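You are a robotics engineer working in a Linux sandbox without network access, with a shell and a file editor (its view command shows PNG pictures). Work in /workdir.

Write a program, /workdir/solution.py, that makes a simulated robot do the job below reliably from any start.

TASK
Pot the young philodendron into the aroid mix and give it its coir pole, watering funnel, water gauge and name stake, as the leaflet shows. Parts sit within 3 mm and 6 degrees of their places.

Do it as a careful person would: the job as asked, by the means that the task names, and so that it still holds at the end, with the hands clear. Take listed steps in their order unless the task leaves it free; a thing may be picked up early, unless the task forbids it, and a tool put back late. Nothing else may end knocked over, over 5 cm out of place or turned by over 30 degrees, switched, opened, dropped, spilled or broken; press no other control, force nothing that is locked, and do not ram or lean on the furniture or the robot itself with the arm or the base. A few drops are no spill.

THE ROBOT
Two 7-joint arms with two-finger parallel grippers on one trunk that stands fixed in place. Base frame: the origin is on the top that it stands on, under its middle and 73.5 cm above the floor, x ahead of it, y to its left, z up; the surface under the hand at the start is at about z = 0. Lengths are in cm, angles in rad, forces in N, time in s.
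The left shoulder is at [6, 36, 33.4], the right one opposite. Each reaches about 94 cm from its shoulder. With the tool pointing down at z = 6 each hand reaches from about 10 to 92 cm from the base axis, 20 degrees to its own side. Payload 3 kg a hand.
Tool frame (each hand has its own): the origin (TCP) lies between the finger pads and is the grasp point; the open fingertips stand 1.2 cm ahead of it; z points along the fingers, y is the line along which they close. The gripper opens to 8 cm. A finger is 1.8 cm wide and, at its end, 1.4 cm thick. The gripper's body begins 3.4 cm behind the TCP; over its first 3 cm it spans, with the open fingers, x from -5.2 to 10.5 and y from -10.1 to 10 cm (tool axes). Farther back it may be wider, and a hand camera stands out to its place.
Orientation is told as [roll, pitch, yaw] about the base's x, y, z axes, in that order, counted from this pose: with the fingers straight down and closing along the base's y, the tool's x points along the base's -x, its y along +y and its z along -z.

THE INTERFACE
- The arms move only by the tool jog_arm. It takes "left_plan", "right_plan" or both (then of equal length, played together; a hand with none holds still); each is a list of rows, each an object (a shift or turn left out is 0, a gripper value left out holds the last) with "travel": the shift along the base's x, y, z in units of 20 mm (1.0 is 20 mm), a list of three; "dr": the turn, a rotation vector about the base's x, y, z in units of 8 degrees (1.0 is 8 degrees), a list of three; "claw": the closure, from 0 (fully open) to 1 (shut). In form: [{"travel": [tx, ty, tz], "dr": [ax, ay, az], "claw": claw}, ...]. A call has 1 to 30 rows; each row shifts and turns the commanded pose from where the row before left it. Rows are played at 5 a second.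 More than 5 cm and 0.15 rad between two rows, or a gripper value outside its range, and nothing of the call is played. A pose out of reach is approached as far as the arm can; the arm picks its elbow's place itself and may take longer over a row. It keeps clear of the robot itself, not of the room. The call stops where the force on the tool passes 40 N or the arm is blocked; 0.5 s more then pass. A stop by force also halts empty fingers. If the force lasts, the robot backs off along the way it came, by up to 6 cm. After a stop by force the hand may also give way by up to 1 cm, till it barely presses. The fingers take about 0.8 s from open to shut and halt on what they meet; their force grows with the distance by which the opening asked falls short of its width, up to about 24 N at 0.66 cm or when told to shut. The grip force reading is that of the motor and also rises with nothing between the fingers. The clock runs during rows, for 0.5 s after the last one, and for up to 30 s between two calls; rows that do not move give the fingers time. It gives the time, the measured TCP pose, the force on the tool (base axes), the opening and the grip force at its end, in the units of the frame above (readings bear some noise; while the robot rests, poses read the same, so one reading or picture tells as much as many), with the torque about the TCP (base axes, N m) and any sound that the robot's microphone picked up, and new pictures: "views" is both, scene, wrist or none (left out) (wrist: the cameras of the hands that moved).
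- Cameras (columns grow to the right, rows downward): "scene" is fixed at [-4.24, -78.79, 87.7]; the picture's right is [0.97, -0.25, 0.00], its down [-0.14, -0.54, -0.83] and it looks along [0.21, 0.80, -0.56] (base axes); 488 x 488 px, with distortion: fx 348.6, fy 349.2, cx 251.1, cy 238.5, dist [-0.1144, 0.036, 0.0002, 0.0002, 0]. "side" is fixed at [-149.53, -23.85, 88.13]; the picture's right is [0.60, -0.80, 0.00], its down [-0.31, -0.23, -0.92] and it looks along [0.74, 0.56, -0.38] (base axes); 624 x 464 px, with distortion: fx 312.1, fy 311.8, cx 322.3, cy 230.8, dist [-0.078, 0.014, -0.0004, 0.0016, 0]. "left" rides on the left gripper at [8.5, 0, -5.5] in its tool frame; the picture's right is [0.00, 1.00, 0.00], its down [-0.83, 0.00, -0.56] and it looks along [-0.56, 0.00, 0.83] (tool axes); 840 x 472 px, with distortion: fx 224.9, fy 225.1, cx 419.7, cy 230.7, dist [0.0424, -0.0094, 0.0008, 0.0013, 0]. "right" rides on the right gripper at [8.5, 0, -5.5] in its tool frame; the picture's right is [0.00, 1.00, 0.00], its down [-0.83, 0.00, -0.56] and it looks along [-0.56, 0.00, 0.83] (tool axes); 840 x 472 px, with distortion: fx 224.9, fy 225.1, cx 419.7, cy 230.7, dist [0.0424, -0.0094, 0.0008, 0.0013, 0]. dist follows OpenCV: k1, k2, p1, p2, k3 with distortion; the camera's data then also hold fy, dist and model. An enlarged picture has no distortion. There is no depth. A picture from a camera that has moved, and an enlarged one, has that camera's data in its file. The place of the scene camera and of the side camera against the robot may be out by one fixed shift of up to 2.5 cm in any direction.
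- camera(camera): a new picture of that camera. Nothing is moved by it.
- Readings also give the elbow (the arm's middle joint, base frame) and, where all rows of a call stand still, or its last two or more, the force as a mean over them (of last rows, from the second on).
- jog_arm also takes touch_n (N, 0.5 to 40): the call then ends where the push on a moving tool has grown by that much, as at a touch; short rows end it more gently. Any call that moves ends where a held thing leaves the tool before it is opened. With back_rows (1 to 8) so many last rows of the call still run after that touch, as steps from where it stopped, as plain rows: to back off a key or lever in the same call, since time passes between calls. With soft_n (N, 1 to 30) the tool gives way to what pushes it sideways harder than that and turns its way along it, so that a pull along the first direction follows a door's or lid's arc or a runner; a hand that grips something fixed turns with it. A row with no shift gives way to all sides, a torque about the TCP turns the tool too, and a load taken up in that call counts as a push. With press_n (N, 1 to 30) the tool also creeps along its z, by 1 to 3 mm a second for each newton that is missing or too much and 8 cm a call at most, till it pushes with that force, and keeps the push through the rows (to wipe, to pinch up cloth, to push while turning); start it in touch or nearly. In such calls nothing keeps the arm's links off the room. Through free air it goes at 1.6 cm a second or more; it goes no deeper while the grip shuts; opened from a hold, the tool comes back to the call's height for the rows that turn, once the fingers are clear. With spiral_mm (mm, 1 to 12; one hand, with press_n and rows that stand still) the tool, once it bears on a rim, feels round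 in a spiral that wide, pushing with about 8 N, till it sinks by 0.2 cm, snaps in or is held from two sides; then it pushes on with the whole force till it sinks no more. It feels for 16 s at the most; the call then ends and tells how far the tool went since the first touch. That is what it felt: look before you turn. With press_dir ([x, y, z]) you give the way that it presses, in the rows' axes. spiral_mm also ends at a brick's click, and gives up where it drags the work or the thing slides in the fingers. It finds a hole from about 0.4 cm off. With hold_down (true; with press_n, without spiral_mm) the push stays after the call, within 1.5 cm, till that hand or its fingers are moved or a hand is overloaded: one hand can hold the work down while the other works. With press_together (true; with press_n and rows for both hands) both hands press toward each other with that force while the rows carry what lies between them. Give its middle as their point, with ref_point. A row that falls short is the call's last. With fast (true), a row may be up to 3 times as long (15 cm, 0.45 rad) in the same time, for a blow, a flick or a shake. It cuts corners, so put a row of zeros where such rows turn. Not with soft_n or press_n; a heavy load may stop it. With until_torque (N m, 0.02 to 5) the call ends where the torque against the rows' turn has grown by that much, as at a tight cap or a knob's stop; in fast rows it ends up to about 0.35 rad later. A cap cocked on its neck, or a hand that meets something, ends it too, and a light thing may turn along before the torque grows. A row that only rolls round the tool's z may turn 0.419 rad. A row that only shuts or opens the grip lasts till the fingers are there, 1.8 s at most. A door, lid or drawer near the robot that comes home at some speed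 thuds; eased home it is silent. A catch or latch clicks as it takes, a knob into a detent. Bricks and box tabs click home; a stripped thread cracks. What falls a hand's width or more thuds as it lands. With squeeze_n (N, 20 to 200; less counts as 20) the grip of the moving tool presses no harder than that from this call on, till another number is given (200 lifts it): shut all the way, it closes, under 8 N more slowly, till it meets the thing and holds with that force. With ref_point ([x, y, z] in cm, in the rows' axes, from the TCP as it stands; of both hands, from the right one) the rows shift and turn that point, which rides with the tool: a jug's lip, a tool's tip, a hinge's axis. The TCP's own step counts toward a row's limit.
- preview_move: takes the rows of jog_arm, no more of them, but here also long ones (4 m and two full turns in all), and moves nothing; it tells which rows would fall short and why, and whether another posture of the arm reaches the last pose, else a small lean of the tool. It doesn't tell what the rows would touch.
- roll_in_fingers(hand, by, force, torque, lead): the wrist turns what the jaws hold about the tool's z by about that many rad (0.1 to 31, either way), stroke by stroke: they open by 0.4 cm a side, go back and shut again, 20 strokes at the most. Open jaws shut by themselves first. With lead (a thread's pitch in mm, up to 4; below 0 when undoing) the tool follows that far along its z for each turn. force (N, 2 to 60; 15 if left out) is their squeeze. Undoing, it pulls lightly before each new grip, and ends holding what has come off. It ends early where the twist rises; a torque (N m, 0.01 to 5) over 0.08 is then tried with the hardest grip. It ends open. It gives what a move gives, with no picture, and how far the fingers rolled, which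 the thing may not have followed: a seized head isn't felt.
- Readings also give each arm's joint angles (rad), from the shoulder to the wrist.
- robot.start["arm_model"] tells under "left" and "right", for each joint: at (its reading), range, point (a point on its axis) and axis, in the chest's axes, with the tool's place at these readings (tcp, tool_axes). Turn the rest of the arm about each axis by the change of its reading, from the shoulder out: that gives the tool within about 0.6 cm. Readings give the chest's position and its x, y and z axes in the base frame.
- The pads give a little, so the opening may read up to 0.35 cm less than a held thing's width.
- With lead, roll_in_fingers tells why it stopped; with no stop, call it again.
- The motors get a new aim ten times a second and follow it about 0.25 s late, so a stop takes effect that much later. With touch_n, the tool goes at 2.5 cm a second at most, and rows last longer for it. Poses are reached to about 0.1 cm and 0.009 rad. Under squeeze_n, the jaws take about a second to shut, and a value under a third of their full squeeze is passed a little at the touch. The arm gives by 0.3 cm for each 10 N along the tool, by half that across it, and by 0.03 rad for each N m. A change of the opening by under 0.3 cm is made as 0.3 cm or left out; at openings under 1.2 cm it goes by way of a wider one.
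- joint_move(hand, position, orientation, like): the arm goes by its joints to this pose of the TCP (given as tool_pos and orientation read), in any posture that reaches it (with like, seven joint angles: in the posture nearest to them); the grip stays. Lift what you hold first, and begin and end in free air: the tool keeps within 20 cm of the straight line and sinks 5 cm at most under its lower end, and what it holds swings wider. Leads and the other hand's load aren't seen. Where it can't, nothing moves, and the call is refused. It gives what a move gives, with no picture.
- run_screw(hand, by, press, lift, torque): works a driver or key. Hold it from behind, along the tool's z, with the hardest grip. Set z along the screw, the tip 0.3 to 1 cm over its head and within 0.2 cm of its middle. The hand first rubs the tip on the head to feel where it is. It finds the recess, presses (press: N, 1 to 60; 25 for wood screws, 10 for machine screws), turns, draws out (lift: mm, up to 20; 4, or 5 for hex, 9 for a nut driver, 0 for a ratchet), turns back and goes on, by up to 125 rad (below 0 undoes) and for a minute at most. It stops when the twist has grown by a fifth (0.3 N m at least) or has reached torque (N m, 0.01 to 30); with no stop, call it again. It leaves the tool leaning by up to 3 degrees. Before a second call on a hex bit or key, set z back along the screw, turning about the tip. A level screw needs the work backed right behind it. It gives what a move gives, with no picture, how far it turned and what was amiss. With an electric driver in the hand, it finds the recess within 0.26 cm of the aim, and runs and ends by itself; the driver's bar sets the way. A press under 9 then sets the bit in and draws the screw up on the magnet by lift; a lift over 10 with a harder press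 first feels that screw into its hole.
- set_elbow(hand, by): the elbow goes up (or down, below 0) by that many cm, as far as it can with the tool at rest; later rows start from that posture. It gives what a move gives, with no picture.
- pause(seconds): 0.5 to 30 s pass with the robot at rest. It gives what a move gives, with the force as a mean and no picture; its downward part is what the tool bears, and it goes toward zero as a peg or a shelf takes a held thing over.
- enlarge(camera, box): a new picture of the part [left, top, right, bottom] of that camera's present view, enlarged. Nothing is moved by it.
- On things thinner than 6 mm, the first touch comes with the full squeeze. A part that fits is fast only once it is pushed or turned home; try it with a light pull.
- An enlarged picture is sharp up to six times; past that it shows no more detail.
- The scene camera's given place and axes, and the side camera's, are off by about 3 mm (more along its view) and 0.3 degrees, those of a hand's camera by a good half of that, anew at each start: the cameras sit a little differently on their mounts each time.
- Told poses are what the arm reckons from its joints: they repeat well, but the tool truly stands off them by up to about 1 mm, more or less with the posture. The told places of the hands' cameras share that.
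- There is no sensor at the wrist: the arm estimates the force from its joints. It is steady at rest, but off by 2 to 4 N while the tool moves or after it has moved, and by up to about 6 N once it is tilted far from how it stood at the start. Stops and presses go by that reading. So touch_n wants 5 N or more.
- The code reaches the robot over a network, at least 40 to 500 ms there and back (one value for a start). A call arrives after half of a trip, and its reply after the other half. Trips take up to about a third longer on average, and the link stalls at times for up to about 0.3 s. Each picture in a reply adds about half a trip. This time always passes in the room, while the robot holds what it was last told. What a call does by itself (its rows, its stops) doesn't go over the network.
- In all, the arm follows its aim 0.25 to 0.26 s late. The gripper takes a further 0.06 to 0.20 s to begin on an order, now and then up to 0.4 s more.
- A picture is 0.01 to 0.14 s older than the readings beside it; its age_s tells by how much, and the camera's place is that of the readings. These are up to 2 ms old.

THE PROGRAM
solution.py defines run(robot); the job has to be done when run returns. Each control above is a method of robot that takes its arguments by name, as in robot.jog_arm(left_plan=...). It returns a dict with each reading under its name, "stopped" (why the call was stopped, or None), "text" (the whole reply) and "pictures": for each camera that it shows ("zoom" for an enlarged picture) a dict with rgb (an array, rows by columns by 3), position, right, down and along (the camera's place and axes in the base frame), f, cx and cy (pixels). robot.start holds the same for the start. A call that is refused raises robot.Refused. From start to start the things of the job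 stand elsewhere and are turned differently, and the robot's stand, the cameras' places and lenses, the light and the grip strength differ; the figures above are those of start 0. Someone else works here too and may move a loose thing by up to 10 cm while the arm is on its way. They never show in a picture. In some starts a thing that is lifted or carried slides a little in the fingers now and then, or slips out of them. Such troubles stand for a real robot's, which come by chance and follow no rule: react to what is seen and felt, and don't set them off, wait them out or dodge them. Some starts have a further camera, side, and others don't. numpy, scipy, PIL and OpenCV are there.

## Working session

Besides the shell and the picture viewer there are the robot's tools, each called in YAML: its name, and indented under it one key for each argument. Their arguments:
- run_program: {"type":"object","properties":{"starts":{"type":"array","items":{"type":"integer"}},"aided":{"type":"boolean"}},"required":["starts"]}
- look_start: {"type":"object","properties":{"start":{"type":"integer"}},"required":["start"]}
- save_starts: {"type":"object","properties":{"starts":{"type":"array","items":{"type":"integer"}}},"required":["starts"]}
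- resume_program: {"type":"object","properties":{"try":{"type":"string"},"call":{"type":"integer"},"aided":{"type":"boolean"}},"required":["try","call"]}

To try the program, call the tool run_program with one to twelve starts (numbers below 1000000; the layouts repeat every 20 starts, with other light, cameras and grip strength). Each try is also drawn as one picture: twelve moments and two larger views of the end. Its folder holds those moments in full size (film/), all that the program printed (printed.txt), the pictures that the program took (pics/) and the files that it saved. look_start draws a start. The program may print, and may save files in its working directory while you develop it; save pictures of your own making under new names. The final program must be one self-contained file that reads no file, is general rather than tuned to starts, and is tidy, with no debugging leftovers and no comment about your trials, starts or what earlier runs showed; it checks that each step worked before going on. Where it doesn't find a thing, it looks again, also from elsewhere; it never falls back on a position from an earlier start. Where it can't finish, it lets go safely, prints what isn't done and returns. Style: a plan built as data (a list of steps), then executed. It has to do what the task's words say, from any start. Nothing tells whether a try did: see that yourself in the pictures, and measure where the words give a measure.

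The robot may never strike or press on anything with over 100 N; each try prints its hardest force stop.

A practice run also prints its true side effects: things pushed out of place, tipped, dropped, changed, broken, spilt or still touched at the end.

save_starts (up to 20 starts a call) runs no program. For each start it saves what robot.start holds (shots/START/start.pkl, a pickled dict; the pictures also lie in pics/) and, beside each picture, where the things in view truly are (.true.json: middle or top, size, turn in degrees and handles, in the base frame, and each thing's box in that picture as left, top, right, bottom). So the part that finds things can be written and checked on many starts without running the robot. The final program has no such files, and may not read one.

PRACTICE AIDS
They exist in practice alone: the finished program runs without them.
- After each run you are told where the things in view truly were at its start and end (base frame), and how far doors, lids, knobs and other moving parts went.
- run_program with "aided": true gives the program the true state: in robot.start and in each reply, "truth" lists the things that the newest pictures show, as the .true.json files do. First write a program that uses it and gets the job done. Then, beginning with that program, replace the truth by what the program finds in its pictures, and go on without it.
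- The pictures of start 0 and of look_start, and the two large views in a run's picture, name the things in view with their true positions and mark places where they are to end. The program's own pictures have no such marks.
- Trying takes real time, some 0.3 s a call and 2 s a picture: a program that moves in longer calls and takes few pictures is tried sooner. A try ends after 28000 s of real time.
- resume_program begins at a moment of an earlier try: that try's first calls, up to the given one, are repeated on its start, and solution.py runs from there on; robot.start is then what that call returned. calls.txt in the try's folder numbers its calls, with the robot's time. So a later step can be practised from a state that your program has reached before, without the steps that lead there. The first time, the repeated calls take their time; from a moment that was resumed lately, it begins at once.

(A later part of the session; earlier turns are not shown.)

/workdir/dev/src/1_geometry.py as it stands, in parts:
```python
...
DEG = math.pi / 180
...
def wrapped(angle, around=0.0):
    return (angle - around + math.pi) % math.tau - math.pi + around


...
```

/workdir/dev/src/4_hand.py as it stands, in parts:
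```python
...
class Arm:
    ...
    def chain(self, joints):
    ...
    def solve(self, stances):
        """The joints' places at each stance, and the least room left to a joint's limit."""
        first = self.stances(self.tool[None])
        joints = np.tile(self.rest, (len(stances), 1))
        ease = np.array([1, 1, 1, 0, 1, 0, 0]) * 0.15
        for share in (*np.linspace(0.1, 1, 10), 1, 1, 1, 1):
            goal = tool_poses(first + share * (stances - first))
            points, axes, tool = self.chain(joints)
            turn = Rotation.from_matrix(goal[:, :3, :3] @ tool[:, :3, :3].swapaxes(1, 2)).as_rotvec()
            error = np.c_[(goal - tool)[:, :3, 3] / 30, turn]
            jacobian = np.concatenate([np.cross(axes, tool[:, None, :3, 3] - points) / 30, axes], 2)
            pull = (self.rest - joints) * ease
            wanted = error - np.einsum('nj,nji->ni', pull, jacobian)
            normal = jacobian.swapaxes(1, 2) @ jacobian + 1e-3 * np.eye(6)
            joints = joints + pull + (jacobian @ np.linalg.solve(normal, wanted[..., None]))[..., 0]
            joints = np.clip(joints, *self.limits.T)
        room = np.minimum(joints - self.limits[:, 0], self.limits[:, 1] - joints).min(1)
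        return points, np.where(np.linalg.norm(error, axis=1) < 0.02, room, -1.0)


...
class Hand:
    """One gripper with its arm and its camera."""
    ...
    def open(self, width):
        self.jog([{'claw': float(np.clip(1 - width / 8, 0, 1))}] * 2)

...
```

run_program:
  starts: [1,2,3,4,6,7]
  aided: true

```text
start 1: the program ran to its end; ended at 514 s after 287 calls; force stops 0; side effects: none; picture: runs/015_start1/film.png
truly, at the start (base frame, cm): young philodendron middle [31.9, 11.8, 8.5], turned 131.0 degrees; coir pole section middle [50.7, -14.9, 5.4], turned 141.0 degrees; coir pole section middle [48.8, -35.4, 5.4], turned 96.0 degrees; coir pole section middle [47.9, -27.5, 5.4], turned -80.0 degrees; watering funnel middle [29.8, -46.4, 3.3], turned -129.0 degrees; water gauge middle [42.0, 25.0, 4.8], turned -133.0 degrees; bamboo name stake middle [43.1, 18.5, 4.9], turned -90.0 degrees; leaflet middle [65.6, -12.7, 13.3], turned -88.0 degrees; glazed planter middle [35.0, -11.5, 6.4], turned -90.0 degrees; work board middle [36.2, -11.5, 1.8], turned -90.0 degrees
truly, at the end (base frame, cm): young philodendron middle [39.6, 16.7, 5.6], turned 94.0 degrees; coir pole section middle [38.7, -11.5, 14.4], turned -179.0 degrees; coir pole section middle [38.7, -11.5, 28.4], turned 100.0 degrees; coir pole section middle [38.7, -11.5, 21.4], turned -73.0 degrees; watering funnel middle [29.8, -46.4, 3.3], turned -129.0 degrees; water gauge middle [36.7, -16.2, 10.6], turned -136.0 degrees; bamboo name stake middle [43.1, 18.7, 4.9], turned -89.0 degrees
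tre': [43.1, 18.7, 4.9], 'size': [3.6, 0.4, 7.1], 'yaw': -89.0, 'tilt': 6, 'foot_top_z': [1.2, 8.6]}
   PLANTER MOVED {'name': 'glazed planter', 'centre': [35.3, -11.4, 6.4], 'size': [15.0, 15.0, 11.0], 'yaw': -93.0, 'tilt': 0, 'foot_top_z': [0.9, 11.9]}
   STUCK 1.97
   spiral [ 0.2   0.09 -0.36] None head pan, tilt: [-0.225, 1.096]
pole p10 gap 1.97 [0.3 0.  0. ] 0 
   TILTED {'name': 'young philodendron', 'centre': [39.6, 16.7, 5.6], 'size': [10.1, 8.1, 15.2], 'yaw': 94.0, 'tilt': 58, 'foot_top_z': [-3.9, 15.1]}
   TILTED {'name': 'bamboo name stake', 'centre': [43.1, 18.7, 4.9], 'size': [3.6, 0.4, 7.1], 'yaw': -89.0, 'tilt': 6, 'foot_top_z': [1.2, 8.5]}
   short [-0.14  0.1  -4.91 -0.01  0.   -0.  ]
   short [-2.100e-01  1.000e-01 -1.241e+01  1.000e-02  0.000e+00  0.000e+00]
   LOST [(array([[  1. ,   0. ,   0. ,  29.8],
       [  0. ,   1. ,   0. , -46.4],
       [  0. ,   0. ,   1. ,   0.9],
       [  0. ,   0. ,   0. ,   1. ]]), {'name': 'watering funnel', 'centre': [29.8, -46.4, 3.3], 'size': [5.2, 5.2, 4.8], 'yaw': -129.0, 'tilt': 0, 'foot_top_z': [0.9, 5.7]})]
   TILTED {'name': 'young philodendron', 'centre': [39.6, 16.7, 5.6], 'size': [10.1, 8.1, 15.2], 'yaw': 94.0, 'tilt': 58, 'foot_top_z': [-3.9, 15.1]}
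   TILTED {'name': 'bamboo name stake', 'centre': [43.1, 18.7, 4.9], 'size': [3.6, 0.4, 7.1], 'yaw': -89.0, 'tilt': 6, 'foot_top_z': [1.2, 8.5]}
   short [-0.22 -0.01 -4.75 -0.    0.    0.  ]
   short [ -0.11   0.07 -12.36  -0.     0.    -0.  ]
   LOST [(array([[  1. ,   0. ,   0. ,  29.8],
       [  0. ,   1. ,   0. , -46.4],
       [  0. ,   0. ,   1. ,   0.9],
       [  0. ,   0. ,   0. ,   1. ]]), {'name': 'watering funnel', 'centre': [29.8, -46.4, 3.3], 'size': [5.2, 5.2, 4.8], 'yaw': -129.0, 'tilt': 0, 'foot_top_z': [0.9, 5.7]})]
   TILTED {'name': 'young philodendron', 'centre': [39.6, 16.7, 5.6], 'size': [10.1, 8.1, 15.2], 'yaw': 94.0, 'tilt': 58, 'foot_top_z': [-3.9, 15.1]}
   TILTED {'name': 'bamboo name stake', 'centre': [43.1, 18.7, 4.9], 'size': [3.6, 0.4, 7.1], 'yaw': -89.0, 'tilt': 6, 'foot_top_z': [1.2, 8.5]}
   short [-0.19  0.   -4.89 -0.    0.    0.  ]
   short [ -0.06   0.08 -12.38  -0.     0.     0.  ]
   LOST [(array([[  1. ,   0. ,   0. ,  29.8],
       [  0. ,   1. ,   0. , -46.4],
       [  0. ,   0. ,   1. ,   0.9],
       [  0. ,   0. ,   0. ,   1. ]]), {'name': 'watering funnel', 'centre': [29.8, -46.4, 3.3], 'size': [5.2, 5.2, 4.8], 'yaw': -129.0, 'tilt': 0, 'foot_top_z': [0.9, 5.7]})]
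time 514.2 calls 287 pics 67

start 2: the program ran to its end; ended at 511 s after 269 calls; force stops 0; side effects: none; picture: runs/015_start2/film.png
truly, at the start (base frame, cm): young philodendron middle [32.2, 15.8, 8.5], turned 23.0 degrees; coir pole section middle [41.5, -15.9, 5.4], turned 136.0 degrees; coir pole section middle [40.3, -39.2, 5.4], turned 17.0 degrees; coir pole section middle [48.6, -7.5, 5.4], turned -130.0 degrees; watering funnel middle [38.2, -28.6, 3.3], turned -143.0 degrees; water gauge middle [46.6, 23.4, 4.8], turned 75.0 degrees; bamboo name stake middle [43.1, 28.5, 4.9], turned -90.0 degrees; leaflet middle [66.2, -6.4, 13.3], turned -89.0 degrees; glazed planter middle [35.0, -1.5, 6.4], turned -90.0 degrees; work board middle [36.2, -1.5, 1.8], turned -90.0 degrees
truly, at the end (base frame, cm): young philodendron middle [30.1, -0.9, 14.1], turned -96.0 degrees; coir pole section middle [38.4, -1.5, 21.4], turned 136.0 degrees; coir pole section middle [38.4, -1.5, 28.4], turned 17.0 degrees; coir pole section middle [38.4, -1.5, 14.4], turned -115.0 degrees; watering funnel middle [38.4, -1.5, 33.3], turned -143.0 degrees; water gauge middle [36.6, -6.3, 10.6], turned 104.0 degrees; bamboo name stake middle [36.2, 3.2, 10.1], turned -90.0 degrees
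   SLID [-0.12  0.29 -0.03] z 0.00 tilt 0 dyaw -5 w 1.2
philodendron p15 gap 0.00 [0.09 0.08 0.  ] 0 -96.0
stake p40 gap 0.05 [-0.1   0.    0.05] 1 -90.0
time 510.6 calls 269 pics 65

start 3: the program ran to its end; ended at 609 s after 281 calls; force stops 0; side effects: none; picture: runs/015_start3/film.png
truly, at the start (base frame, cm): young philodendron middle [35.5, 21.1, 8.5], turned -88.0 degrees; coir pole section middle [34.0, -11.8, 5.4], turned -117.0 degrees; coir pole section middle [25.3, -29.7, 5.4], turned -21.0 degrees; coir pole section middle [44.8, -15.1, 5.4], turned -92.0 degrees; watering funnel middle [41.1, -28.1, 3.3], turned -152.0 degrees; water gauge middle [46.7, 17.0, 4.8], turned -168.0 degrees; bamboo name stake middle [38.1, 33.5, 4.9], turned -90.0 degrees; leaflet middle [60.1, 13.0, 13.3], turned -89.0 degrees; glazed planter middle [30.0, 3.5, 6.4], turned -90.0 degrees
truly, at the end (base frame, cm): young philodendron middle [25.8, 4.5, 14.1], turned -102.0 degrees; coir pole section middle [33.8, 3.0, 14.4], turned 164.0 degrees; coir pole section middle [27.1, 26.7, 5.4], turned -27.0 degrees; coir pole section middle [33.8, 3.0, 21.4], turned -92.0 degrees; watering funnel middle [35.3, 16.1, 2.9], turned 84.0 degrees; water gauge middle [31.5, -1.5, 10.6], turned -82.0 degrees; bamboo name stake middle [40.1, 12.2, 1.1], turned -96.0 degrees
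]}
   STUCK 3.05
   spiral [0.04 0.03 2.78] None chest axes: [[1.0, 0.0, 0.0001], [0.0, 1.0, 0.0], [-0.0001, 0.0, 1.0]]
stake p40 gap 3.05 [ 0.   -0.3   3.05] 0 -90.0
   PLANTER MOVED {'name': 'glazed planter', 'centre': [30.4, 3.4, 6.4], 'size': [15.0, 15.0, 11.0], 'yaw': -97.0, 'tilt': 0, 'foot_top_z': [0.9, 11.9]}
   STUCK 1.99
[33.44, 3.52, 18.12] [33.85, 3.17, 15.96] near_pole   stopped 179 stopped in row 3 (right hand): it sank and bears again, or is held from two sides; the com
   >> 179 heard: thud
   spiral [ 0.42 -0.34 -0.17] stopped in row 3 (right hand): it sank and bears again, or is held from two sides; the commanded pose is now the measured one stopped in row 3 (right hand): it sank and bears again, or is held from two sides; the commanded pose is now the measured one
pole p10 gap 1.99 [ 0.4 -0.5  0. ] 0 
   TILTED {'name': 'bamboo name stake', 'centre': [40.1, 12.2, 1.1], 'size': [3.6, 0.4, 7.1], 'yaw': -96.0, 'tilt': 90, 'foot_top_z': [0.9, 1.4]}
   PLANTER MOVED {'name': 'glazed planter', 'centre': [30.4, 3.4, 6.4], 'size': [15.0, 15.0, 11.0], 'yaw': -97.0, 'tilt': 0, 'foot_top_z': [0.9, 11.9]}
   STUCK 2.01
[33.42, 3.46, 25.1] [33.74, 3.04, 22.91] near_pole   stopped 211 stopped in row 3 (right hand): it sank and bears again, or is held from two sides; the com
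   spiral [ 0.37 -0.42 -0.18] stopped in row 3 (right hand): it sank and bears again, or is held from two sides; the commanded pose is now the measured one stopped in row 3 (right hand): it sank and bears again, or is held from two sides; the commanded pose is now the measured one
pole p10 gap 2.01 [ 0.4 -0.5  0. ] 0 
   TILTED {'name': 'bamboo name stake', 'centre': [40.1, 12.2, 1.1], 'size': [3.6, 0.4, 7.1], 'yaw': -96.0, 'tilt': 90, 'foot_top_z': [0.9, 1.4]}
   PLANTER MOVED {'name': 'glazed planter', 'centre': [30.4, 3.4, 6.4], 'size': [15.0, 15.0, 11.0], 'yaw': -97.0, 'tilt': 0, 'foot_top_z': [0.9, 11.9]}
   STUCK 2.01
   spiral [0.13 0.11 1.97] None chest axes: [[1.0, 0.0, 0.0001], [0.0, 1.0, 0.0], [-0.0001, 0.0, 1.0]]
   >> 246 heard: thud, thud
pole p45 gap 2.01 [ 0.4 -0.5 -7. ] 0 
   TILTED {'name': 'bamboo name stake', 'centre': [40.1, 12.2, 1.1], 'size': [3.6, 0.4, 7.1], 'yaw': -96.0, 'tilt': 90, 'foot_top_z': [0.9, 1.4]}
   PLANTER MOVED {'name': 'glazed planter', 'centre': [30.4, 3.4, 6.4], 'size': [15.0, 15.0, 11.0], 'yaw': -97.0, 'tilt': 0, 'foot_top_z': [0.9, 11.9]}
   >> 275 heard: thud, thud
funnel p0 gap -0.11 [  1.9  12.6 -30.4] 78 
time 608.6 calls 281 pics 67

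start 4: the program ran to its end; ended at 519 s after 311 calls; force stops 0; side effects: none; picture: runs/015_start4/film.png
truly, at the start (base frame, cm): young philodendron middle [46.4, 13.9, 8.5], turned 1.0 degrees; coir pole section middle [32.9, -17.0, 5.4], turned -77.0 degrees; coir pole section middle [33.8, -25.2, 5.4], turned 16.0 degrees; coir pole section middle [42.0, -17.9, 5.4], turned 78.0 degrees; watering funnel middle [45.6, -37.3, 3.3], turned 95.0 degrees; water gauge middle [33.4, 36.5, 4.8], turned -26.0 degrees; bamboo name stake middle [43.1, 28.5, 4.9], turned -90.0 degrees; leaflet middle [64.4, 0.0, 13.3], turned -90.0 degrees; glazed planter middle [35.0, -1.5, 6.4], turned -90.0 degrees; work board middle [36.2, -1.5, 1.8], turned -90.0 degrees
truly, at the end (base frame, cm): young philodendron middle [30.2, -0.9, 14.1], turned -97.0 degrees; coir pole section middle [38.4, -1.5, 14.4], turned -167.0 degrees; coir pole section middle [33.8, -25.2, 5.4], turned 16.0 degrees; coir pole section middle [38.4, -1.6, 21.4], turned 78.0 degrees; watering funnel middle [38.4, -1.6, 26.3], turned 102.0 degrees; water gauge middle [36.5, -6.3, 10.6], turned -86.0 degrees; bamboo name stake middle [36.1, 3.2, 10.1], turned -90.0 degrees
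    [  0. ,   1. ,   0. , -25.2],
       [  0. ,   0. ,   1. ,   0.9],
       [  0. ,   0. ,   0. ,   1. ]]), {'name': 'coir pole section', 'centre': [33.8, -25.2, 5.4], 'size': [4.2, 4.2, 9.0], 'yaw': 16.0, 'tilt': 0, 'foot_top_z': [0.9, 9.9]}), (array([[ 1. ,  0. ,  0. , 38.4],
       [ 0. ,  1. ,  0. , -1.5],
       [ 0. ,  0. ,  1. , 16.9],
       [ 0. ,  0. ,  0. ,  1. ]]), {'name': 'coir pole section', 'centre': [38.4, -1.5, 21.4], 'size': [4.2, 4.2, 9.0], 'yaw': 78.0, 'tilt': 0, 'foot_top_z': [16.9, 25.9]})]
   short [-0.05 -0.05 -4.26 -0.   -0.   -0.  ]
   short [ -0.04  -0.04 -11.74  -0.    -0.    -0.  ]
   LOST [(array([[ 1. ,  0. ,  0. , 38.4],
       [ 0. ,  1. ,  0. , -1.5],
       [ 0. ,  0. ,  1. ,  9.9],
       [ 0. ,  0. ,  0. ,  1. ]]), {'name': 'coir pole section', 'centre': [38.4, -1.5, 14.4], 'size': [4.2, 4.2, 9.0], 'yaw': -167.0, 'tilt': 0, 'foot_top_z': [9.9, 18.9]}), (array([[  1. ,   0. ,   0. ,  33.8],
       [  0. ,   1. ,   0. , -25.2],
       [  0. ,   0. ,   1. ,   0.9],
       [  0. ,   0. ,   0. ,   1. ]]), {'name': 'coir pole section', 'centre': [33.8, -25.2, 5.4], 'size': [4.2, 4.2, 9.0], 'yaw': 16.0, 'tilt': 0, 'foot_top_z': [0.9, 9.9]}), (array([[ 1. ,  0. ,  0. , 38.4],
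       [ 0. ,  1. ,  0. , -1.5],
       [ 0. ,  0. ,  1. , 16.9],
       [ 0. ,  0. ,  0. ,  1. ]]), {'name': 'coir pole section', 'centre': [38.4, -1.5, 21.4], 'size': [4.2, 4.2, 9.0], 'yaw': 78.0, 'tilt': 0, 'foot_top_z': [16.9, 25.9]})]
   short [-0.01 -0.05 -4.39  0.   -0.01  0.01]
   short [-2.00e-02 -4.00e-02 -1.19e+01  0.00e+00 -1.00e-02  1.00e-02]
   LOST [(array([[ 1. ,  0. ,  0. , 38.4],
       [ 0. ,  1. ,  0. , -1.5],
       [ 0. ,  0. ,  1. ,  9.9],
       [ 0. ,  0. ,  0. ,  1. ]]), {'name': 'coir pole section', 'centre': [38.4, -1.5, 14.4], 'size': [4.2, 4.2, 9.0], 'yaw': -167.0, 'tilt': 0, 'foot_top_z': [9.9, 18.9]}), (array([[  1. ,   0. ,   0. ,  33.8],
       [  0. ,   1. ,   0. , -25.2],
       [  0. ,   0. ,   1. ,   0.9],
       [  0. ,   0. ,   0. ,   1. ]]), {'name': 'coir pole section', 'centre': [33.8, -25.2, 5.4], 'size': [4.2, 4.2, 9.0], 'yaw': 16.0, 'tilt': 0, 'foot_top_z': [0.9, 9.9]}), (array([[ 1. ,  0. ,  0. , 38.4],
       [ 0. ,  1. ,  0. , -1.5],
       [ 0. ,  0. ,  1. , 16.9],
       [ 0. ,  0. ,  0. ,  1. ]]), {'name': 'coir pole section', 'centre': [38.4, -1.5, 21.4], 'size': [4.2, 4.2, 9.0], 'yaw': 78.0, 'tilt': 0, 'foot_top_z': [16.9, 25.9]})]
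funnel p0 gap -0.07 [ 0.  -0.1 -7. ] 0 
time 519.2 calls 311 pics 74

start 6: the program ran to its end; ended at 567 s after 345 calls; force stops 1, the hardest at 40 N; side effects: none; picture: runs/015_start6/film.png
truly, at the start (base frame, cm): young philodendron middle [31.6, 25.4, 8.5], turned -109.0 degrees; coir pole section middle [37.6, -15.0, 5.4], turned -110.0 degrees; coir pole section middle [31.7, -27.0, 5.4], turned -177.0 degrees; coir pole section middle [49.6, -15.5, 5.4], turned -43.0 degrees; watering funnel middle [42.7, -29.3, 3.3], turned -134.0 degrees; water gauge middle [36.8, 36.7, 4.8], turned 123.0 degrees; bamboo name stake middle [43.1, 33.5, 4.9], turned -90.0 degrees; leaflet middle [65.7, 3.4, 13.3], turned -93.0 degrees; glazed planter middle [35.0, 3.5, 6.4], turned -90.0 degrees; work board middle [36.2, 3.5, 1.8], turned -90.0 degrees
truly, at the end (base frame, cm): young philodendron middle [30.0, 3.8, 14.1], turned -89.0 degrees; coir pole section middle [38.4, 3.5, 14.4], turned -109.0 degrees; coir pole section middle [31.7, -27.0, 5.4], turned -177.0 degrees; coir pole section middle [38.3, 3.5, 21.4], turned -42.0 degrees; watering funnel middle [26.8, 29.8, 2.9], turned -140.0 degrees; water gauge middle [36.8, 36.7, 4.8], turned 123.0 degrees; bamboo name stake middle [36.1, 8.2, 10.1], turned -90.0 degrees
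  1. ,   0. , -27. ],
       [  0. ,   0. ,   1. ,   0.9],
       [  0. ,   0. ,   0. ,   1. ]]), {'name': 'coir pole section', 'centre': [31.7, -27.0, 5.4], 'size': [4.2, 4.2, 9.0], 'yaw': -177.0, 'tilt': 0, 'foot_top_z': [0.9, 9.9]}), (array([[ 1. ,  0. ,  0. , 38.3],
       [ 0. ,  1. ,  0. ,  3.5],
       [ 0. ,  0. ,  1. , 16.9],
       [ 0. ,  0. ,  0. ,  1. ]]), {'name': 'coir pole section', 'centre': [38.3, 3.5, 21.4], 'size': [4.2, 4.2, 9.0], 'yaw': -42.0, 'tilt': 0, 'foot_top_z': [16.9, 25.9]})]
   short [-0.2   0.02 -6.23  0.    0.    0.  ]
   short [ -0.14  -0.06 -13.8    0.     0.    -0.  ]
   LOST [(array([[ 1. ,  0. ,  0. , 38.4],
       [ 0. ,  1. ,  0. ,  3.5],
       [ 0. ,  0. ,  1. ,  9.9],
       [ 0. ,  0. ,  0. ,  1. ]]), {'name': 'coir pole section', 'centre': [38.4, 3.5, 14.4], 'size': [4.2, 4.2, 9.0], 'yaw': -109.0, 'tilt': 0, 'foot_top_z': [9.9, 18.9]}), (array([[  1. ,   0. ,   0. ,  31.7],
       [  0. ,   1. ,   0. , -27. ],
       [  0. ,   0. ,   1. ,   0.9],
       [  0. ,   0. ,   0. ,   1. ]]), {'name': 'coir pole section', 'centre': [31.7, -27.0, 5.4], 'size': [4.2, 4.2, 9.0], 'yaw': -177.0, 'tilt': 0, 'foot_top_z': [0.9, 9.9]}), (array([[ 1. ,  0. ,  0. , 38.3],
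       [ 0. ,  1. ,  0. ,  3.5],
       [ 0. ,  0. ,  1. , 16.9],
       [ 0. ,  0. ,  0. ,  1. ]]), {'name': 'coir pole section', 'centre': [38.3, 3.5, 21.4], 'size': [4.2, 4.2, 9.0], 'yaw': -42.0, 'tilt': 0, 'foot_top_z': [16.9, 25.9]})]
   short [-0.17 -0.11 -6.17 -0.    0.   -0.  ]
   short [ -0.06  -0.11 -13.76  -0.     0.    -0.  ]
   LOST [(array([[ 1. ,  0. ,  0. , 38.4],
       [ 0. ,  1. ,  0. ,  3.5],
       [ 0. ,  0. ,  1. ,  9.9],
       [ 0. ,  0. ,  0. ,  1. ]]), {'name': 'coir pole section', 'centre': [38.4, 3.5, 14.4], 'size': [4.2, 4.2, 9.0], 'yaw': -109.0, 'tilt': 0, 'foot_top_z': [9.9, 18.9]}), (array([[  1. ,   0. ,   0. ,  31.7],
       [  0. ,   1. ,   0. , -27. ],
       [  0. ,   0. ,   1. ,   0.9],
       [  0. ,   0. ,   0. ,   1. ]]), {'name': 'coir pole section', 'centre': [31.7, -27.0, 5.4], 'size': [4.2, 4.2, 9.0], 'yaw': -177.0, 'tilt': 0, 'foot_top_z': [0.9, 9.9]}), (array([[ 1. ,  0. ,  0. , 38.3],
       [ 0. ,  1. ,  0. ,  3.5],
       [ 0. ,  0. ,  1. , 16.9],
       [ 0. ,  0. ,  0. ,  1. ]]), {'name': 'coir pole section', 'centre': [38.3, 3.5, 21.4], 'size': [4.2, 4.2, 9.0], 'yaw': -42.0, 'tilt': 0, 'foot_top_z': [16.9, 25.9]})]
   >> 339 heard: thud
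funnel p0 gap -0.16 [-11.6  26.3 -30.4] 78 
time 567.1 calls 345 pics 79

start 7: the program ran to its end; ended at 483 s after 330 calls; force stops 0; side effects: none; picture: runs/015_start7/film.png
truly, at the start (base frame, cm): young philodendron middle [37.1, 22.9, 8.5], turned 104.0 degrees; coir pole section middle [28.0, -10.0, 5.4], turned 110.0 degrees; coir pole section middle [28.4, -25.4, 5.4], turned 127.0 degrees; coir pole section middle [36.6, -12.0, 5.4], turned 152.0 degrees; watering funnel middle [36.7, -30.1, 3.3], turned 97.0 degrees; bamboo name stake middle [38.1, 33.5, 4.9], turned -90.0 degrees; leaflet middle [60.7, 3.0, 13.3], turned -93.0 degrees
truly, at the end (base frame, cm): young philodendron middle [24.9, 4.2, 14.1], turned -98.0 degrees; coir pole section middle [27.6, -15.5, 3.0], turned -7.0 degrees; coir pole section middle [28.4, -25.4, 5.4], turned 127.0 degrees; coir pole section middle [36.6, -12.0, 5.4], turned 152.0 degrees; watering funnel middle [37.1, -30.5, 3.3], turned 97.0 degrees; water gauge middle [31.1, -1.4, 10.6], turned -58.0 degrees; bamboo name stake middle [31.1, 8.1, 10.1], turned -90.0 degrees; glazed planter middle [29.7, 3.5, 6.4], turned -93.0 degrees; work board middle [31.2, 3.5, 1.8], turned -90.0 degrees; leaflet middle [60.7, 3.0, 13.3], turned -93.0 degrees; tradescantia cutting middle [16.1, -28.5, -27.1], turned -90.0 degrees; coleus cutting middle [16.1, -20.0, -27.2], turned -90.0 degrees; work board middle [16.4, 3.5, -13.0], turned -90.0 degrees
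  1. ,   0. , -15.5],
       [  0. ,   0. ,   1. ,  -1.5],
       [  0. ,   0. ,   0. ,   1. ]]), {'name': 'coir pole section', 'centre': [27.6, -15.5, 3.0], 'size': [4.2, 4.2, 9.0], 'yaw': -7.0, 'tilt': 90, 'foot_top_z': [0.1, 5.9]}), (array([[  1. ,   0. ,   0. ,  28.4],
       [  0. ,   1. ,   0. , -25.4],
       [  0. ,   0. ,   1. ,   0.9],
       [  0. ,   0. ,   0. ,   1. ]]), {'name': 'coir pole section', 'centre': [28.4, -25.4, 5.4], 'size': [4.2, 4.2, 9.0], 'yaw': 127.0, 'tilt': 0, 'foot_top_z': [0.9, 9.9]}), (array([[  1. ,   0. ,   0. ,  36.6],
       [  0. ,   1. ,   0. , -12. ],
       [  0. ,   0. ,   1. ,   0.9],
       [  0. ,   0. ,   0. ,   1. ]]), {'name': 'coir pole section', 'centre': [36.6, -12.0, 5.4], 'size': [4.2, 4.2, 9.0], 'yaw': 152.0, 'tilt': 0, 'foot_top_z': [0.9, 9.9]})]
   short [  7.74 -11.27   7.79   0.04   0.99  -0.83]
   TILTED {'name': 'coir pole section', 'centre': [27.6, -15.5, 3.0], 'size': [4.2, 4.2, 9.0], 'yaw': -7.0, 'tilt': 90, 'foot_top_z': [0.1, 5.9]}
   short [ 3.11 -3.26 -2.07  0.03  0.57 -1.31]
   short [ 2.95 -2.89 -9.57  0.03  0.58 -1.27]
   short [ 1.340e+00  1.635e+01  2.676e+01 -1.000e-02  2.000e-02 -1.230e+00]
   LOST [(array([[  1. ,   0. ,   0. ,  27.6],
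       [  0. ,   1. ,   0. , -15.5],
       [  0. ,   0. ,   1. ,  -1.5],
       [  0. ,   0. ,   0. ,   1. ]]), {'name': 'coir pole section', 'centre': [27.6, -15.5, 3.0], 'size': [4.2, 4.2, 9.0], 'yaw': -7.0, 'tilt': 90, 'foot_top_z': [0.1, 5.9]}), (array([[  1. ,   0. ,   0. ,  28.4],
       [  0. ,   1. ,   0. , -25.4],
       [  0. ,   0. ,   1. ,   0.9],
       [  0. ,   0. ,   0. ,   1. ]]), {'name': 'coir pole section', 'centre': [28.4, -25.4, 5.4], 'size': [4.2, 4.2, 9.0], 'yaw': 127.0, 'tilt': 0, 'foot_top_z': [0.9, 9.9]}), (array([[  1. ,   0. ,   0. ,  36.6],
       [  0. ,   1. ,   0. , -12. ],
       [  0. ,   0. ,   1. ,   0.9],
       [  0. ,   0. ,   0. ,   1. ]]), {'name': 'coir pole section', 'centre': [36.6, -12.0, 5.4], 'size': [4.2, 4.2, 9.0], 'yaw': 152.0, 'tilt': 0, 'foot_top_z': [0.9, 9.9]})]
   short [ 6.91 -9.81  7.53  0.02  1.02 -0.7 ]
   TILTED {'name': 'coir pole section', 'centre': [27.6, -15.5, 3.0], 'size': [4.2, 4.2, 9.0], 'yaw': -7.0, 'tilt': 90, 'foot_top_z': [0.1, 5.9]}
   short [ 2.470e+00 -1.901e+01 -6.180e+00  1.000e-02  4.900e-01 -4.200e-01]
   short [  1.64 -12.8   -9.38  -0.     0.35  -0.29]
TROUBLE funnel on the pole touched
   short [  1.82 -18.29  28.2   -0.     0.    -0.3 ]
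time 483.0 calls 330 pics 72
```

```bash
cd /workdir; for s in 1 3 4 6 7; do echo "== $s"; grep -v "^  *\[ *[0-9-]" runs/015_start$s/printed.txt | grep -v "TILTED\|LOST" | cut -c1-170 | uniq | head -12; done; python - <<'E'
import pickle,numpy as np
np.set_printoptions(precision=2,suppress=True,linewidth=200)
L=pickle.load(open('/workdir/runs/015_start4/log.pkl','rb'))
last=None
for i,(tag,o) in enumerate(L):
    if tag!=last and ('survey_right' in tag or 'top_pole' in tag or 'hover_pole' in tag or 'calib_right' in tag):
        p=L[i-1][1]; print(tag,p['right_tool_pos'],p['right_orientation'],np.array(p['right_joint angles']),p['right_elbow'])
    last=tag
print([l for l in L[-40][1]['text'].split('\n') if ':' not in l or len(l)>90])
E
```

```text
== 1
[31.3, 12.07, 18.03] [31.26, 12.05, 26.42] around_philodendron   stopped 65 stopped in row 7 (left hand): the held thing left the tool; the commanded pose is now the 
SLIP plant in its pocket w 0.0
   LYING {'name': 'young philodendron', 'centre': [39.5, 16.7, 5.6], 'size': [10.1, 8.1, 15.2], 'yaw': 94.0, 'tilt': 58, 'foot_top_z': [-3.9, 15.1]}
TROUBLE plant in its pocket lying
   LYING {'name': 'bamboo name stake', 'centre': [43.1, 18.7, 4.9], 'size': [3.6, 0.4, 7.1], 'yaw': -90.0, 'tilt': 6, 'foot_top_z': [1.2, 8.6]}
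TROUBLE name stake in the slot lying
   STUCK 1.72
   spiral [ 0.35  0.1  -0.49] None head pan, tilt: [-0.225, 1.096]
pole p10 gap 1.72 [ 0.3 -0.1  0. ] 0 
   PLANTER MOVED {'name': 'glazed planter', 'centre': [35.3, -11.4, 6.4], 'size': [15.0, 15.0, 11.0], 'yaw': -93.0, 'tilt': 0, 'foot_top_z': [0.9, 11.9]}
   STUCK 1.96
   spiral [ 0.44  0.16 -0.45] None head pan, tilt: [-0.225, 1.096]
== 3
   MOVED at 5.5 [37.3 20.8  0.9] [42.7, 24.6, 8.5]
philodendron p0 gap 0.06 [ 0.09 -0.02  0.  ] 0 -96.0
   STUCK 2.6
   spiral [-0.2  -0.08 -0.23] None chest axes: [[1.0, 0.0, 0.0001], [0.0, 1.0, 0.0], [-0.0001, 0.0, 1.0]]
gauge p30 gap 2.60 [-0.1 -0.2 -0. ] 0 
   PLANTER MOVED {'name': 'glazed planter', 'centre': [30.4, 3.4, 6.4], 'size': [15.0, 15.0, 11.0], 'yaw': -97.0, 'tilt': 0, 'foot_top_z': [0.9, 11.9]}
   STUCK 3.05
   spiral [0.04 0.03 2.78] None chest axes: [[1.0, 0.0, 0.0001], [0.0, 1.0, 0.0], [-0.0001, 0.0, 1.0]]
stake p40 gap 3.05 [ 0.   -0.3   3.05] 0 -90.0
   PLANTER MOVED {'name': 'glazed planter', 'centre': [30.4, 3.4, 6.4], 'size': [15.0, 15.0, 11.0], 'yaw': -97.0, 'tilt': 0, 'foot_top_z': [0.9, 11.9]}
   STUCK 1.99
[33.44, 3.52, 18.12] [33.85, 3.17, 15.96] near_pole   stopped 179 stopped in row 3 (right hand): it sank and bears again, or is held from two sides; the com
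== 4
   MOVED at 5.5 [46.7 15.7  0.9] [39.7, 11.5, 8.5]
   SLID [-0.26  0.17 -0.08] z 0.04 tilt 0 dyaw -6 w 1.08
philodendron p10 gap 0.09 [0.18 0.05 0.  ] 0 -97.0
   short [-0.1  -0.09 -4.28  0.   -0.    0.  ]
   short [ -0.03   0.03 -11.75   0.    -0.    -0.  ]
   short [-0.05 -0.05 -4.26 -0.   -0.   -0.  ]
   short [ -0.04  -0.04 -11.74  -0.    -0.    -0.  ]
   short [-0.01 -0.05 -4.39  0.   -0.01  0.01]
   short [-2.00e-02 -4.00e-02 -1.19e+01  0.00e+00 -1.00e-02  1.00e-02]
funnel p0 gap -0.07 [ 0.  -0.1 -7. ] 0 
time 519.2 calls 311 pics 74
== 6
   SLID [ 0.03 -0.21  0.01] z -0.03 tilt 2 dyaw -1 w 1.73
   STUCK 1.07
[30.33, 2.92, 21.29] [30.29, 3.13, 20.28] near_philodendron   stopped 75 stopped in row 3 (left hand): the force on the tool passed its limit at 40 N (the readings
   spiral [-0.03  0.28  0.06] stopped in row 3 (left hand): the force on the tool passed its limit at 40 N (the readings are from after the stop); the commanded pose is n
philodendron p-25 gap 1.07 [0.04 0.1  0.  ] 0 -89.0
   short [-0.06  0.   -2.32 -0.    0.   -0.  ]
   short [-0.06 -0.01 -9.83 -0.    0.   -0.  ]
   short [ 0.02 -0.08 -2.72 -0.   -0.01 -0.01]
   short [  0.     0.03 -10.07   0.     0.     0.  ]
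   short [ 0.   -0.01 -2.58  0.   -0.    0.  ]
   short [  0.    -0.02 -10.09   0.    -0.     0.  ]
stake p50 gap 0.08 [-0.1   0.    0.05] 2 -90.0
== 7
philodendron p15 gap -0.03 [ 0.09 -0.12  0.  ] 0 -96.0
   STUCK 2.86
   spiral [ 0.01  0.01 -0.22] None chest axes: [[1.0, 0.0, 0.0001], [0.0, 1.0, 0.0], [-0.0001, 0.0, 1.0]]
   short [ 4.44 11.47 -1.12  0.02 -0.02 -2.87]
   PLANTER MOVED {'name': 'glazed planter', 'centre': [29.7, 3.5, 6.4], 'size': [15.0, 15.0, 11.0], 'yaw': -93.0, 'tilt': 0, 'foot_top_z': [0.9, 11.9]}
   SLID [-0.2   0.07 -0.04] z -0.02 tilt 2 dyaw 0 w 4.11
   STUCK 4.73
   spiral [ -4.34 -10.69  -3.24] None chest axes: [[1.0, 0.0, 0.0], [0.0, 1.0, 0.0], [0.0, 0.0, 1.0]]
pole p15 gap 4.73 [ -4.  -10.2  -9. ] 0 
   short [ 11.3  -11.1    8.71   0.11   0.29  -2.88]
   short [-0.21  1.83 -0.82  0.12 -0.63 -1.26]
   short [ 0.06  1.75 -7.53  0.15 -0.55 -1.11]
calib_right [42.79, -1.55, 32.77] [0.007, 0.599, 0.005] [0.27 0.18 0.36 1.85 0.29 1.61 0.58] [17.91, -29.6, 63.1]
survey_right [46.04, -24.52, 30.02] [0.002, 0.6, 0.0] [ 0.34  0.01 -0.12  2.11  0.12  1.61  0.18] [14.42, -34.09, 64.9]
top_pole [32.9, -17.01, 20.12] [0.002, 0.174, 2.094] [ 0.76 -0.44 -0.1   2.89 -0.32  0.74 -1.18] [2.2, -40.61, 65.5]
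hover_pole [32.88, -16.98, 12.62] [0.002, 0.174, 2.094] [ 0.7  -0.17 -0.07  2.92 -0.43  0.46 -1.07] [8.51, -34.71, 65.91]
survey_right [45.99, -24.47, 30.04] [0.005, 0.597, 0.005] [ 0.35  0.01 -0.13  2.11  0.13  1.61  0.18] [14.31, -34.1, 64.89]
top_pole [42.0, -17.93, 20.09] [0.0, 0.178, -0.26] [ 0.41 -0.15  0.02  2.59  0.15  0.84  0.58] [9.11, -34.48, 65.9]
hover_pole [42.03, -17.91, 12.59] [-0.002, 0.171, -0.26] [0.41 0.04 0.03 2.63 0.19 0.62 0.54] [14.62, -31.98, 64.69]
survey_right [45.95, -24.49, 29.92] [0.0, 0.595, -0.003] [ 0.32  0.01 -0.1   2.11  0.12  1.6   0.19] [14.2, -34.08, 65.02]
top_pole [33.9, -25.11, 24.38] [-0.002, 0.264, -2.883] [ 1.16 -1.26 -0.96  3.03 -1.14  1.14 -2.26] [0.8, -64.89, 47.7]
hover_pole [33.83, -25.23, 24.35] [0.0, 0.264, -2.875] [ 1.17 -1.28 -0.97  3.03 -1.16  1.16 -2.27] [0.9, -65.19, 47.0]
survey_right [45.94, -24.45, 29.98] [-0.004, 0.594, 0.0] [ 0.81  0.01 -0.59  2.12  0.12  1.6   0.19] [14.21, -34.1, 65.0]
top_pole [33.85, -25.15, 24.36] [0.002, 0.262, -2.877] [ 1.16 -1.25 -0.96  3.03 -1.14  1.15 -2.27] [0.8, -64.91, 47.71]
hover_pole [33.84, -25.16, 24.34] [0.002, 0.262, -2.877] [ 1.16 -1.25 -0.96  3.03 -1.14  1.14 -2.27] [0.8, -64.91, 47.71]
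survey_right [45.97, -24.51, 29.97] [0.0, 0.602, 0.002] [ 0.8   0.01 -0.58  2.11  0.13  1.61  0.18] [14.3, -33.9, 64.89]
top_pole [33.81, -25.15, 24.49] [-0.002, 0.267, -2.885] [ 1.16 -1.27 -0.96  3.03 -1.15  1.15 -2.26] [0.7, -65.09, 47.31]
hover_pole [33.82, -25.16, 24.5] [-0.002, 0.267, -2.885] [ 1.16 -1.27 -0.96  3.03 -1.15  1.15 -2.26] [0.7, -65.09, 47.31]
survey_right [45.94, -24.44, 30.02] [0.0, 0.601, -0.005] [ 0.82  0.01 -0.6   2.11  0.13  1.61  0.19] [14.29, -34.01, 64.91]
[]
```

```bash
cd /workdir; python - <<'E'
s=open('dev/src/4_hand.py').read()
s=s.replace("            joints = np.clip(joints, *self.limits.T)\n","").replace("(*np.linspace(0.1, 1, 10), 1, 1, 1, 1)","np.minimum(1, np.arange(1, 19) / 10)").replace("* 0.15\n","* 0.3\n")
s=s.replace("        return points, np.where(np.linalg.norm(error","        self.joints = joints\n        return points, np.where(np.linalg.norm(error")
open('dev/src/4_hand.py','w').write(s)
E
cat > dev/t_ik.py <<'E'
import pickle, glob, sys, numpy as np
for f in ('1_geometry','2_shapes','3_view_min','4_hand'): exec(open(f'/workdir/dev/src/{f}.py').read())
np.set_printoptions(precision=2,suppress=True,linewidth=200)
class Fake: pass
for s in (1,2,3,4,6,7):
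    f=Fake(); f.start=pickle.load(open(f'/workdir/shots/{s}/start.pkl','rb'))
    L=pickle.load(open(f'/workdir/runs/015_start{s}/log.pkl','rb'))
    for side in ('left','right'):
        h=Hand(f,side); S=[];Q=[];T=[];E=[]
        last=None
        for i,(tag,o) in enumerate(L):
            if tag!=last and i:
                p=L[i-1][1]; st=np.r_[p[side+'_tool_pos'],p[side+'_orientation']]; q=np.array(p[side+'_joint angles'])
                if S and np.abs(st[:5]-S[-1][:5]).max()<2: last=tag; continue
                az=math.atan2(st[1]-h.arm.points[0,1],st[0]-6)
                st[5]=wrapped(st[5], az+h.outward*q[6]); S.append(st);Q.append(q);T.append(tag);E.append(p[side+'_elbow'])
            last=tag
        pts,room=h.arm.solve(np.array(S)); Q=np.array(Q); J=h.arm.joints
        real=h.arm.chain(Q)[0]
        de=np.linalg.norm(pts[:,3]-real[:,3],axis=1); dw=np.linalg.norm(pts[:,5]-real[:,5],axis=1)
        rr=np.minimum(Q-h.arm.limits[:,0],h.arm.limits[:,1]-Q).min(1)
        print(s,side,'elbow err med %.1f wrist med %.1f'%(np.median(de),np.median(dw)))
        n=0
        for k in range(len(S)):
            if (dw[k]>2 or rr[k]<0.08) and n<4: n+=1; print('   ',T[k][:12],S[k][:3].round(0),(S[k][4:]/DEG).round(),'real',Q[k],'mine',J[k],'room %.2f'%room[k])
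E
python dev/t_ik.py
```

```text
1 left elbow err med 3.2 wrist med 0.9
    calib_right [38. 48. 38.] [0. 0.] real [ 0.47 -0.9  -0.66  2.55 -0.5   1.39  0.12] mine [-0.05 -0.71 -0.26  2.58 -0.17  1.26 -0.19] room 0.46
    top_gauge [42. 25. 20.] [ -10. -105.] real [ 1.   -0.41 -0.82  2.77 -0.2   0.68 -1.45] mine [ 0.37 -0.3  -0.12  2.77  0.22  0.68 -1.75] room 0.27
    around_gauge [42. 25.  7.] [ -10. -105.] real [ 1.35  0.27 -0.94  2.7   1.02  0.46 -2.37] mine [ 0.26  0.14  0.07  2.75  0.59  0.29 -2.07] room 0.28
    high_gauge [ 37. -16.  18.] [ -10. -105.] real [ 1.49  0.35 -0.48  2.08  0.46  0.67 -1.14] mine [ 0.7   0.33  0.33  2.1   0.03  0.61 -0.85] room 0.94
1 right elbow err med 1.0 wrist med 0.3
    top_funnel [ 30. -46.  21.] [  5. 135.] real [-1.38 -1.72  1.25  3.03  1.31  1.68 -3.62] mine [-0.36 -0.84 -0.06  3.15 -0.12  0.75 -2.67] room -0.12
    lost_funnel [ 39. -12.  55.] [  4. 135.] real [-1.19 -1.29  0.74  1.88  0.9   2.14 -2.64] mine [ 0.19 -0.49  0.35  1.98  0.09  1.6  -1.84] room 1.06
    survey_right [ 46. -35.  30.] [34. -0.] real [-1.81 -1.44  1.27  2.04  0.82  2.18 -0.95] mine [-0.04 -0.03  0.07  2.15  0.01  1.61  0.02] room 0.89
    top_funnel [ 30. -46.  20.] [  5. 135.] real [-1.37 -1.72  1.26  3.03  1.31  1.67 -3.62] mine [-0.36 -0.83 -0.06  3.16 -0.12  0.74 -2.67] room -0.12
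2 left elbow err med 2.0 wrist med 0.4
    calib_right [38. 48. 38.] [ 0. -0.] real [ 0.3  -0.81 -0.53  2.56 -0.39  1.33  0.01] mine [-0.1  -0.7  -0.21  2.58 -0.15  1.26 -0.22] room 0.46
    survey_right [38. 48. 38.] [0. 0.] real [ 0.45 -0.88 -0.64  2.55 -0.49  1.39  0.11] mine [-0.1  -0.7  -0.21  2.58 -0.15  1.26 -0.22] room 0.46
2 right elbow err med 0.4 wrist med 0.1
3 left elbow err med 2.8 wrist med 0.4
    top_philoden [36. 21. 25.] [ -15. -166.] real [ 1.16 -0.56 -0.77  2.7  -0.23  1.08 -2.26] mine [ 0.32 -0.41  0.08  2.7   0.21  1.08 -2.63] room 0.34
    moved_philod [36. 21. 20.] [ -15. -166.] real [ 1.2  -0.45 -0.83  2.75 -0.21  0.92 -2.3 ] mine [ 0.33 -0.32  0.09  2.75  0.23  0.93 -2.64] room 0.29
    hover_philod [43. 24. 20.] [   0. -197.] real [ 1.2  -0.42 -0.95  2.72 -0.51  0.74 -2.75] mine [ 0.24 -0.27  0.08  2.75  0.04  0.66 -3.15] room 0.29
    around_philo [43. 24. 15.] [   0. -197.] real [ 1.33 -0.2  -1.09  2.76 -0.39  0.5  -2.84] mine [ 0.23 -0.11  0.09  2.77  0.01  0.47 -3.12] room 0.26
3 right elbow err med 0.9 wrist med 0.3
4 left elbow err med 0.9 wrist med 0.2
    calib_right [38. 48. 38.] [ 0. -0.] real [ 0.27 -0.79 -0.51  2.56 -0.36  1.33 -0.02] mine [-0.14 -0.69 -0.18  2.58 -0.12  1.26 -0.25] room 0.46
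    survey_right [38. 48. 38.] [0. 0.] real [ 0.39 -0.85 -0.6   2.55 -0.45  1.36  0.07] mine [-0.14 -0.69 -0.18  2.57 -0.12  1.26 -0.24] room 0.46
4 right elbow err med 1.5 wrist med 0.6
    top_pole [ 34. -25.  24.] [ 15. 195.] real [ 1.16 -1.26 -0.96  3.03 -1.14  1.14 -2.26] mine [ 0.33 -0.87  0.08  3.13  0.04  0.62 -3.04] room -0.09
    lost_pole [38. -2. 52.] [ 15. 195.] real [ 1.66 -0.51 -0.6   2.05 -0.48  1.36 -2.24] mine [ 0.41 -0.44  0.37  2.08  0.03  1.25 -2.64] room 0.96
    top_pole [ 34. -25.  24.] [ 15. 195.] real [ 1.16 -1.25 -0.96  3.03 -1.14  1.15 -2.27] mine [ 0.33 -0.87  0.08  3.13  0.04  0.62 -3.05] room -0.09
    lost_pole [38. -2. 52.] [ 15. 195.] real [ 1.66 -0.51 -0.6   2.05 -0.49  1.36 -2.24] mine [ 0.41 -0.44  0.37  2.08  0.03  1.25 -2.64] room 0.96
6 left elbow err med 1.0 wrist med 0.2
    top_philoden [32. 25. 25.] [ -25. -187.] real [ 1.17 -0.64 -0.82  2.71 -0.28  1.33 -2.58] mine [ 0.25 -0.45  0.11  2.72  0.14  1.3  -3.  ] room 0.32
    hover_philod [32. 25. 20.] [ -25. -187.] real [ 1.21 -0.53 -0.9   2.76 -0.28  1.19 -2.63] mine [ 0.25 -0.35  0.11  2.77  0.14  1.15 -3.  ] room 0.27
    around_philo [32. 25. 15.] [ -25. -187.] real [ 1.3  -0.34 -1.02  2.8  -0.22  0.98 -2.72] mine [ 0.24 -0.2   0.13  2.8   0.15  0.97 -3.01] room 0.23
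    top_gauge [37. 37. 23.] [  15. -180.] real [ 0.71 -1.09 -0.99  3.03 -1.12  0.94 -2.44] mine [-0.01 -0.76 -0.03  3.12 -0.03  0.52 -3.15] room -0.09
6 right elbow err med 4.6 wrist med 1.0
    top_pole [ 32. -27.  26.] [  15. -150.] real [-0.68 -1.72  1.    3.03  1.25  1.66  2.07] mine [ 0.29 -1.07  0.03  3.15  0.12  0.81  2.86] room -0.78
    lost_pole [38.  4. 54.] [ 15. -60.] real [-0.88 -0.78  1.06  1.71  0.94  1.89  1.35] mine [ 0.45 -0.19  0.3   1.78  0.31  1.5   1.78] room 0.30
    top_pole [ 32. -27.  26.] [  15. -150.] real [-0.68 -1.72  1.    3.03  1.25  1.66  2.06] mine [ 0.29 -1.07  0.03  3.15  0.11  0.81  2.86] room -0.78
    lost_pole [38.  4. 53.] [ 14. -60.] real [-0.87 -0.79  1.06  1.72  0.95  1.89  1.34] mine [ 0.45 -0.2   0.3   1.79  0.3   1.49  1.78] room 0.30
7 left elbow err med 1.4 wrist med 0.3
    high_philode [25.  3. 26.] [  15. -168.] real [ 1.12 -0.44 -0.01  2.75 -0.36  0.8  -1.56] mine [ 0.65 -0.49  0.5   2.76 -0.04  0.75 -1.81] room 0.28
    survey_right [38. 48. 38.] [-0. -0.] real [ 0.36 -0.84 -0.58  2.56 -0.43  1.35  0.05] mine [-0.19 -0.7  -0.14  2.58 -0.09  1.25 -0.27] room 0.46
7 right elbow err med 11.0 wrist med 16.7
    top_pole [ 28. -10.  20.] [ 15. 225.] real [ 1.28 -0.56 -0.59  3.01 -0.72  0.44 -2.56] mine [ 0.75 -0.51  0.18  3.05  0.15  0.34 -3.14] room -0.01
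    hover_pole [ 28. -10.  13.] [ 15. 225.] real [ 1.11 -0.13 -0.5   2.98 -1.01  0.02 -2.31] mine [ 0.69 -0.15  0.16  3.06 -0.1  -0.04 -2.97] room -0.03
    around_pole [ 28. -10.   7.] [ 15. 225.] real [ 0.67  0.2  -0.03  2.65 -2.24 -0.05 -1.03] mine [ 0.11  0.2   0.48  2.73 -1.97  0.04 -1.39] room 0.31
    high_pole [29. -8. 22.] [ 16. 194.] real [ 2.61  0.31 -1.77  2.41 -2.84 -0.57  0.38] mine [ 0.64 -0.5   0.34  2.96 -0.02  0.42 -2.42] room 0.08
```

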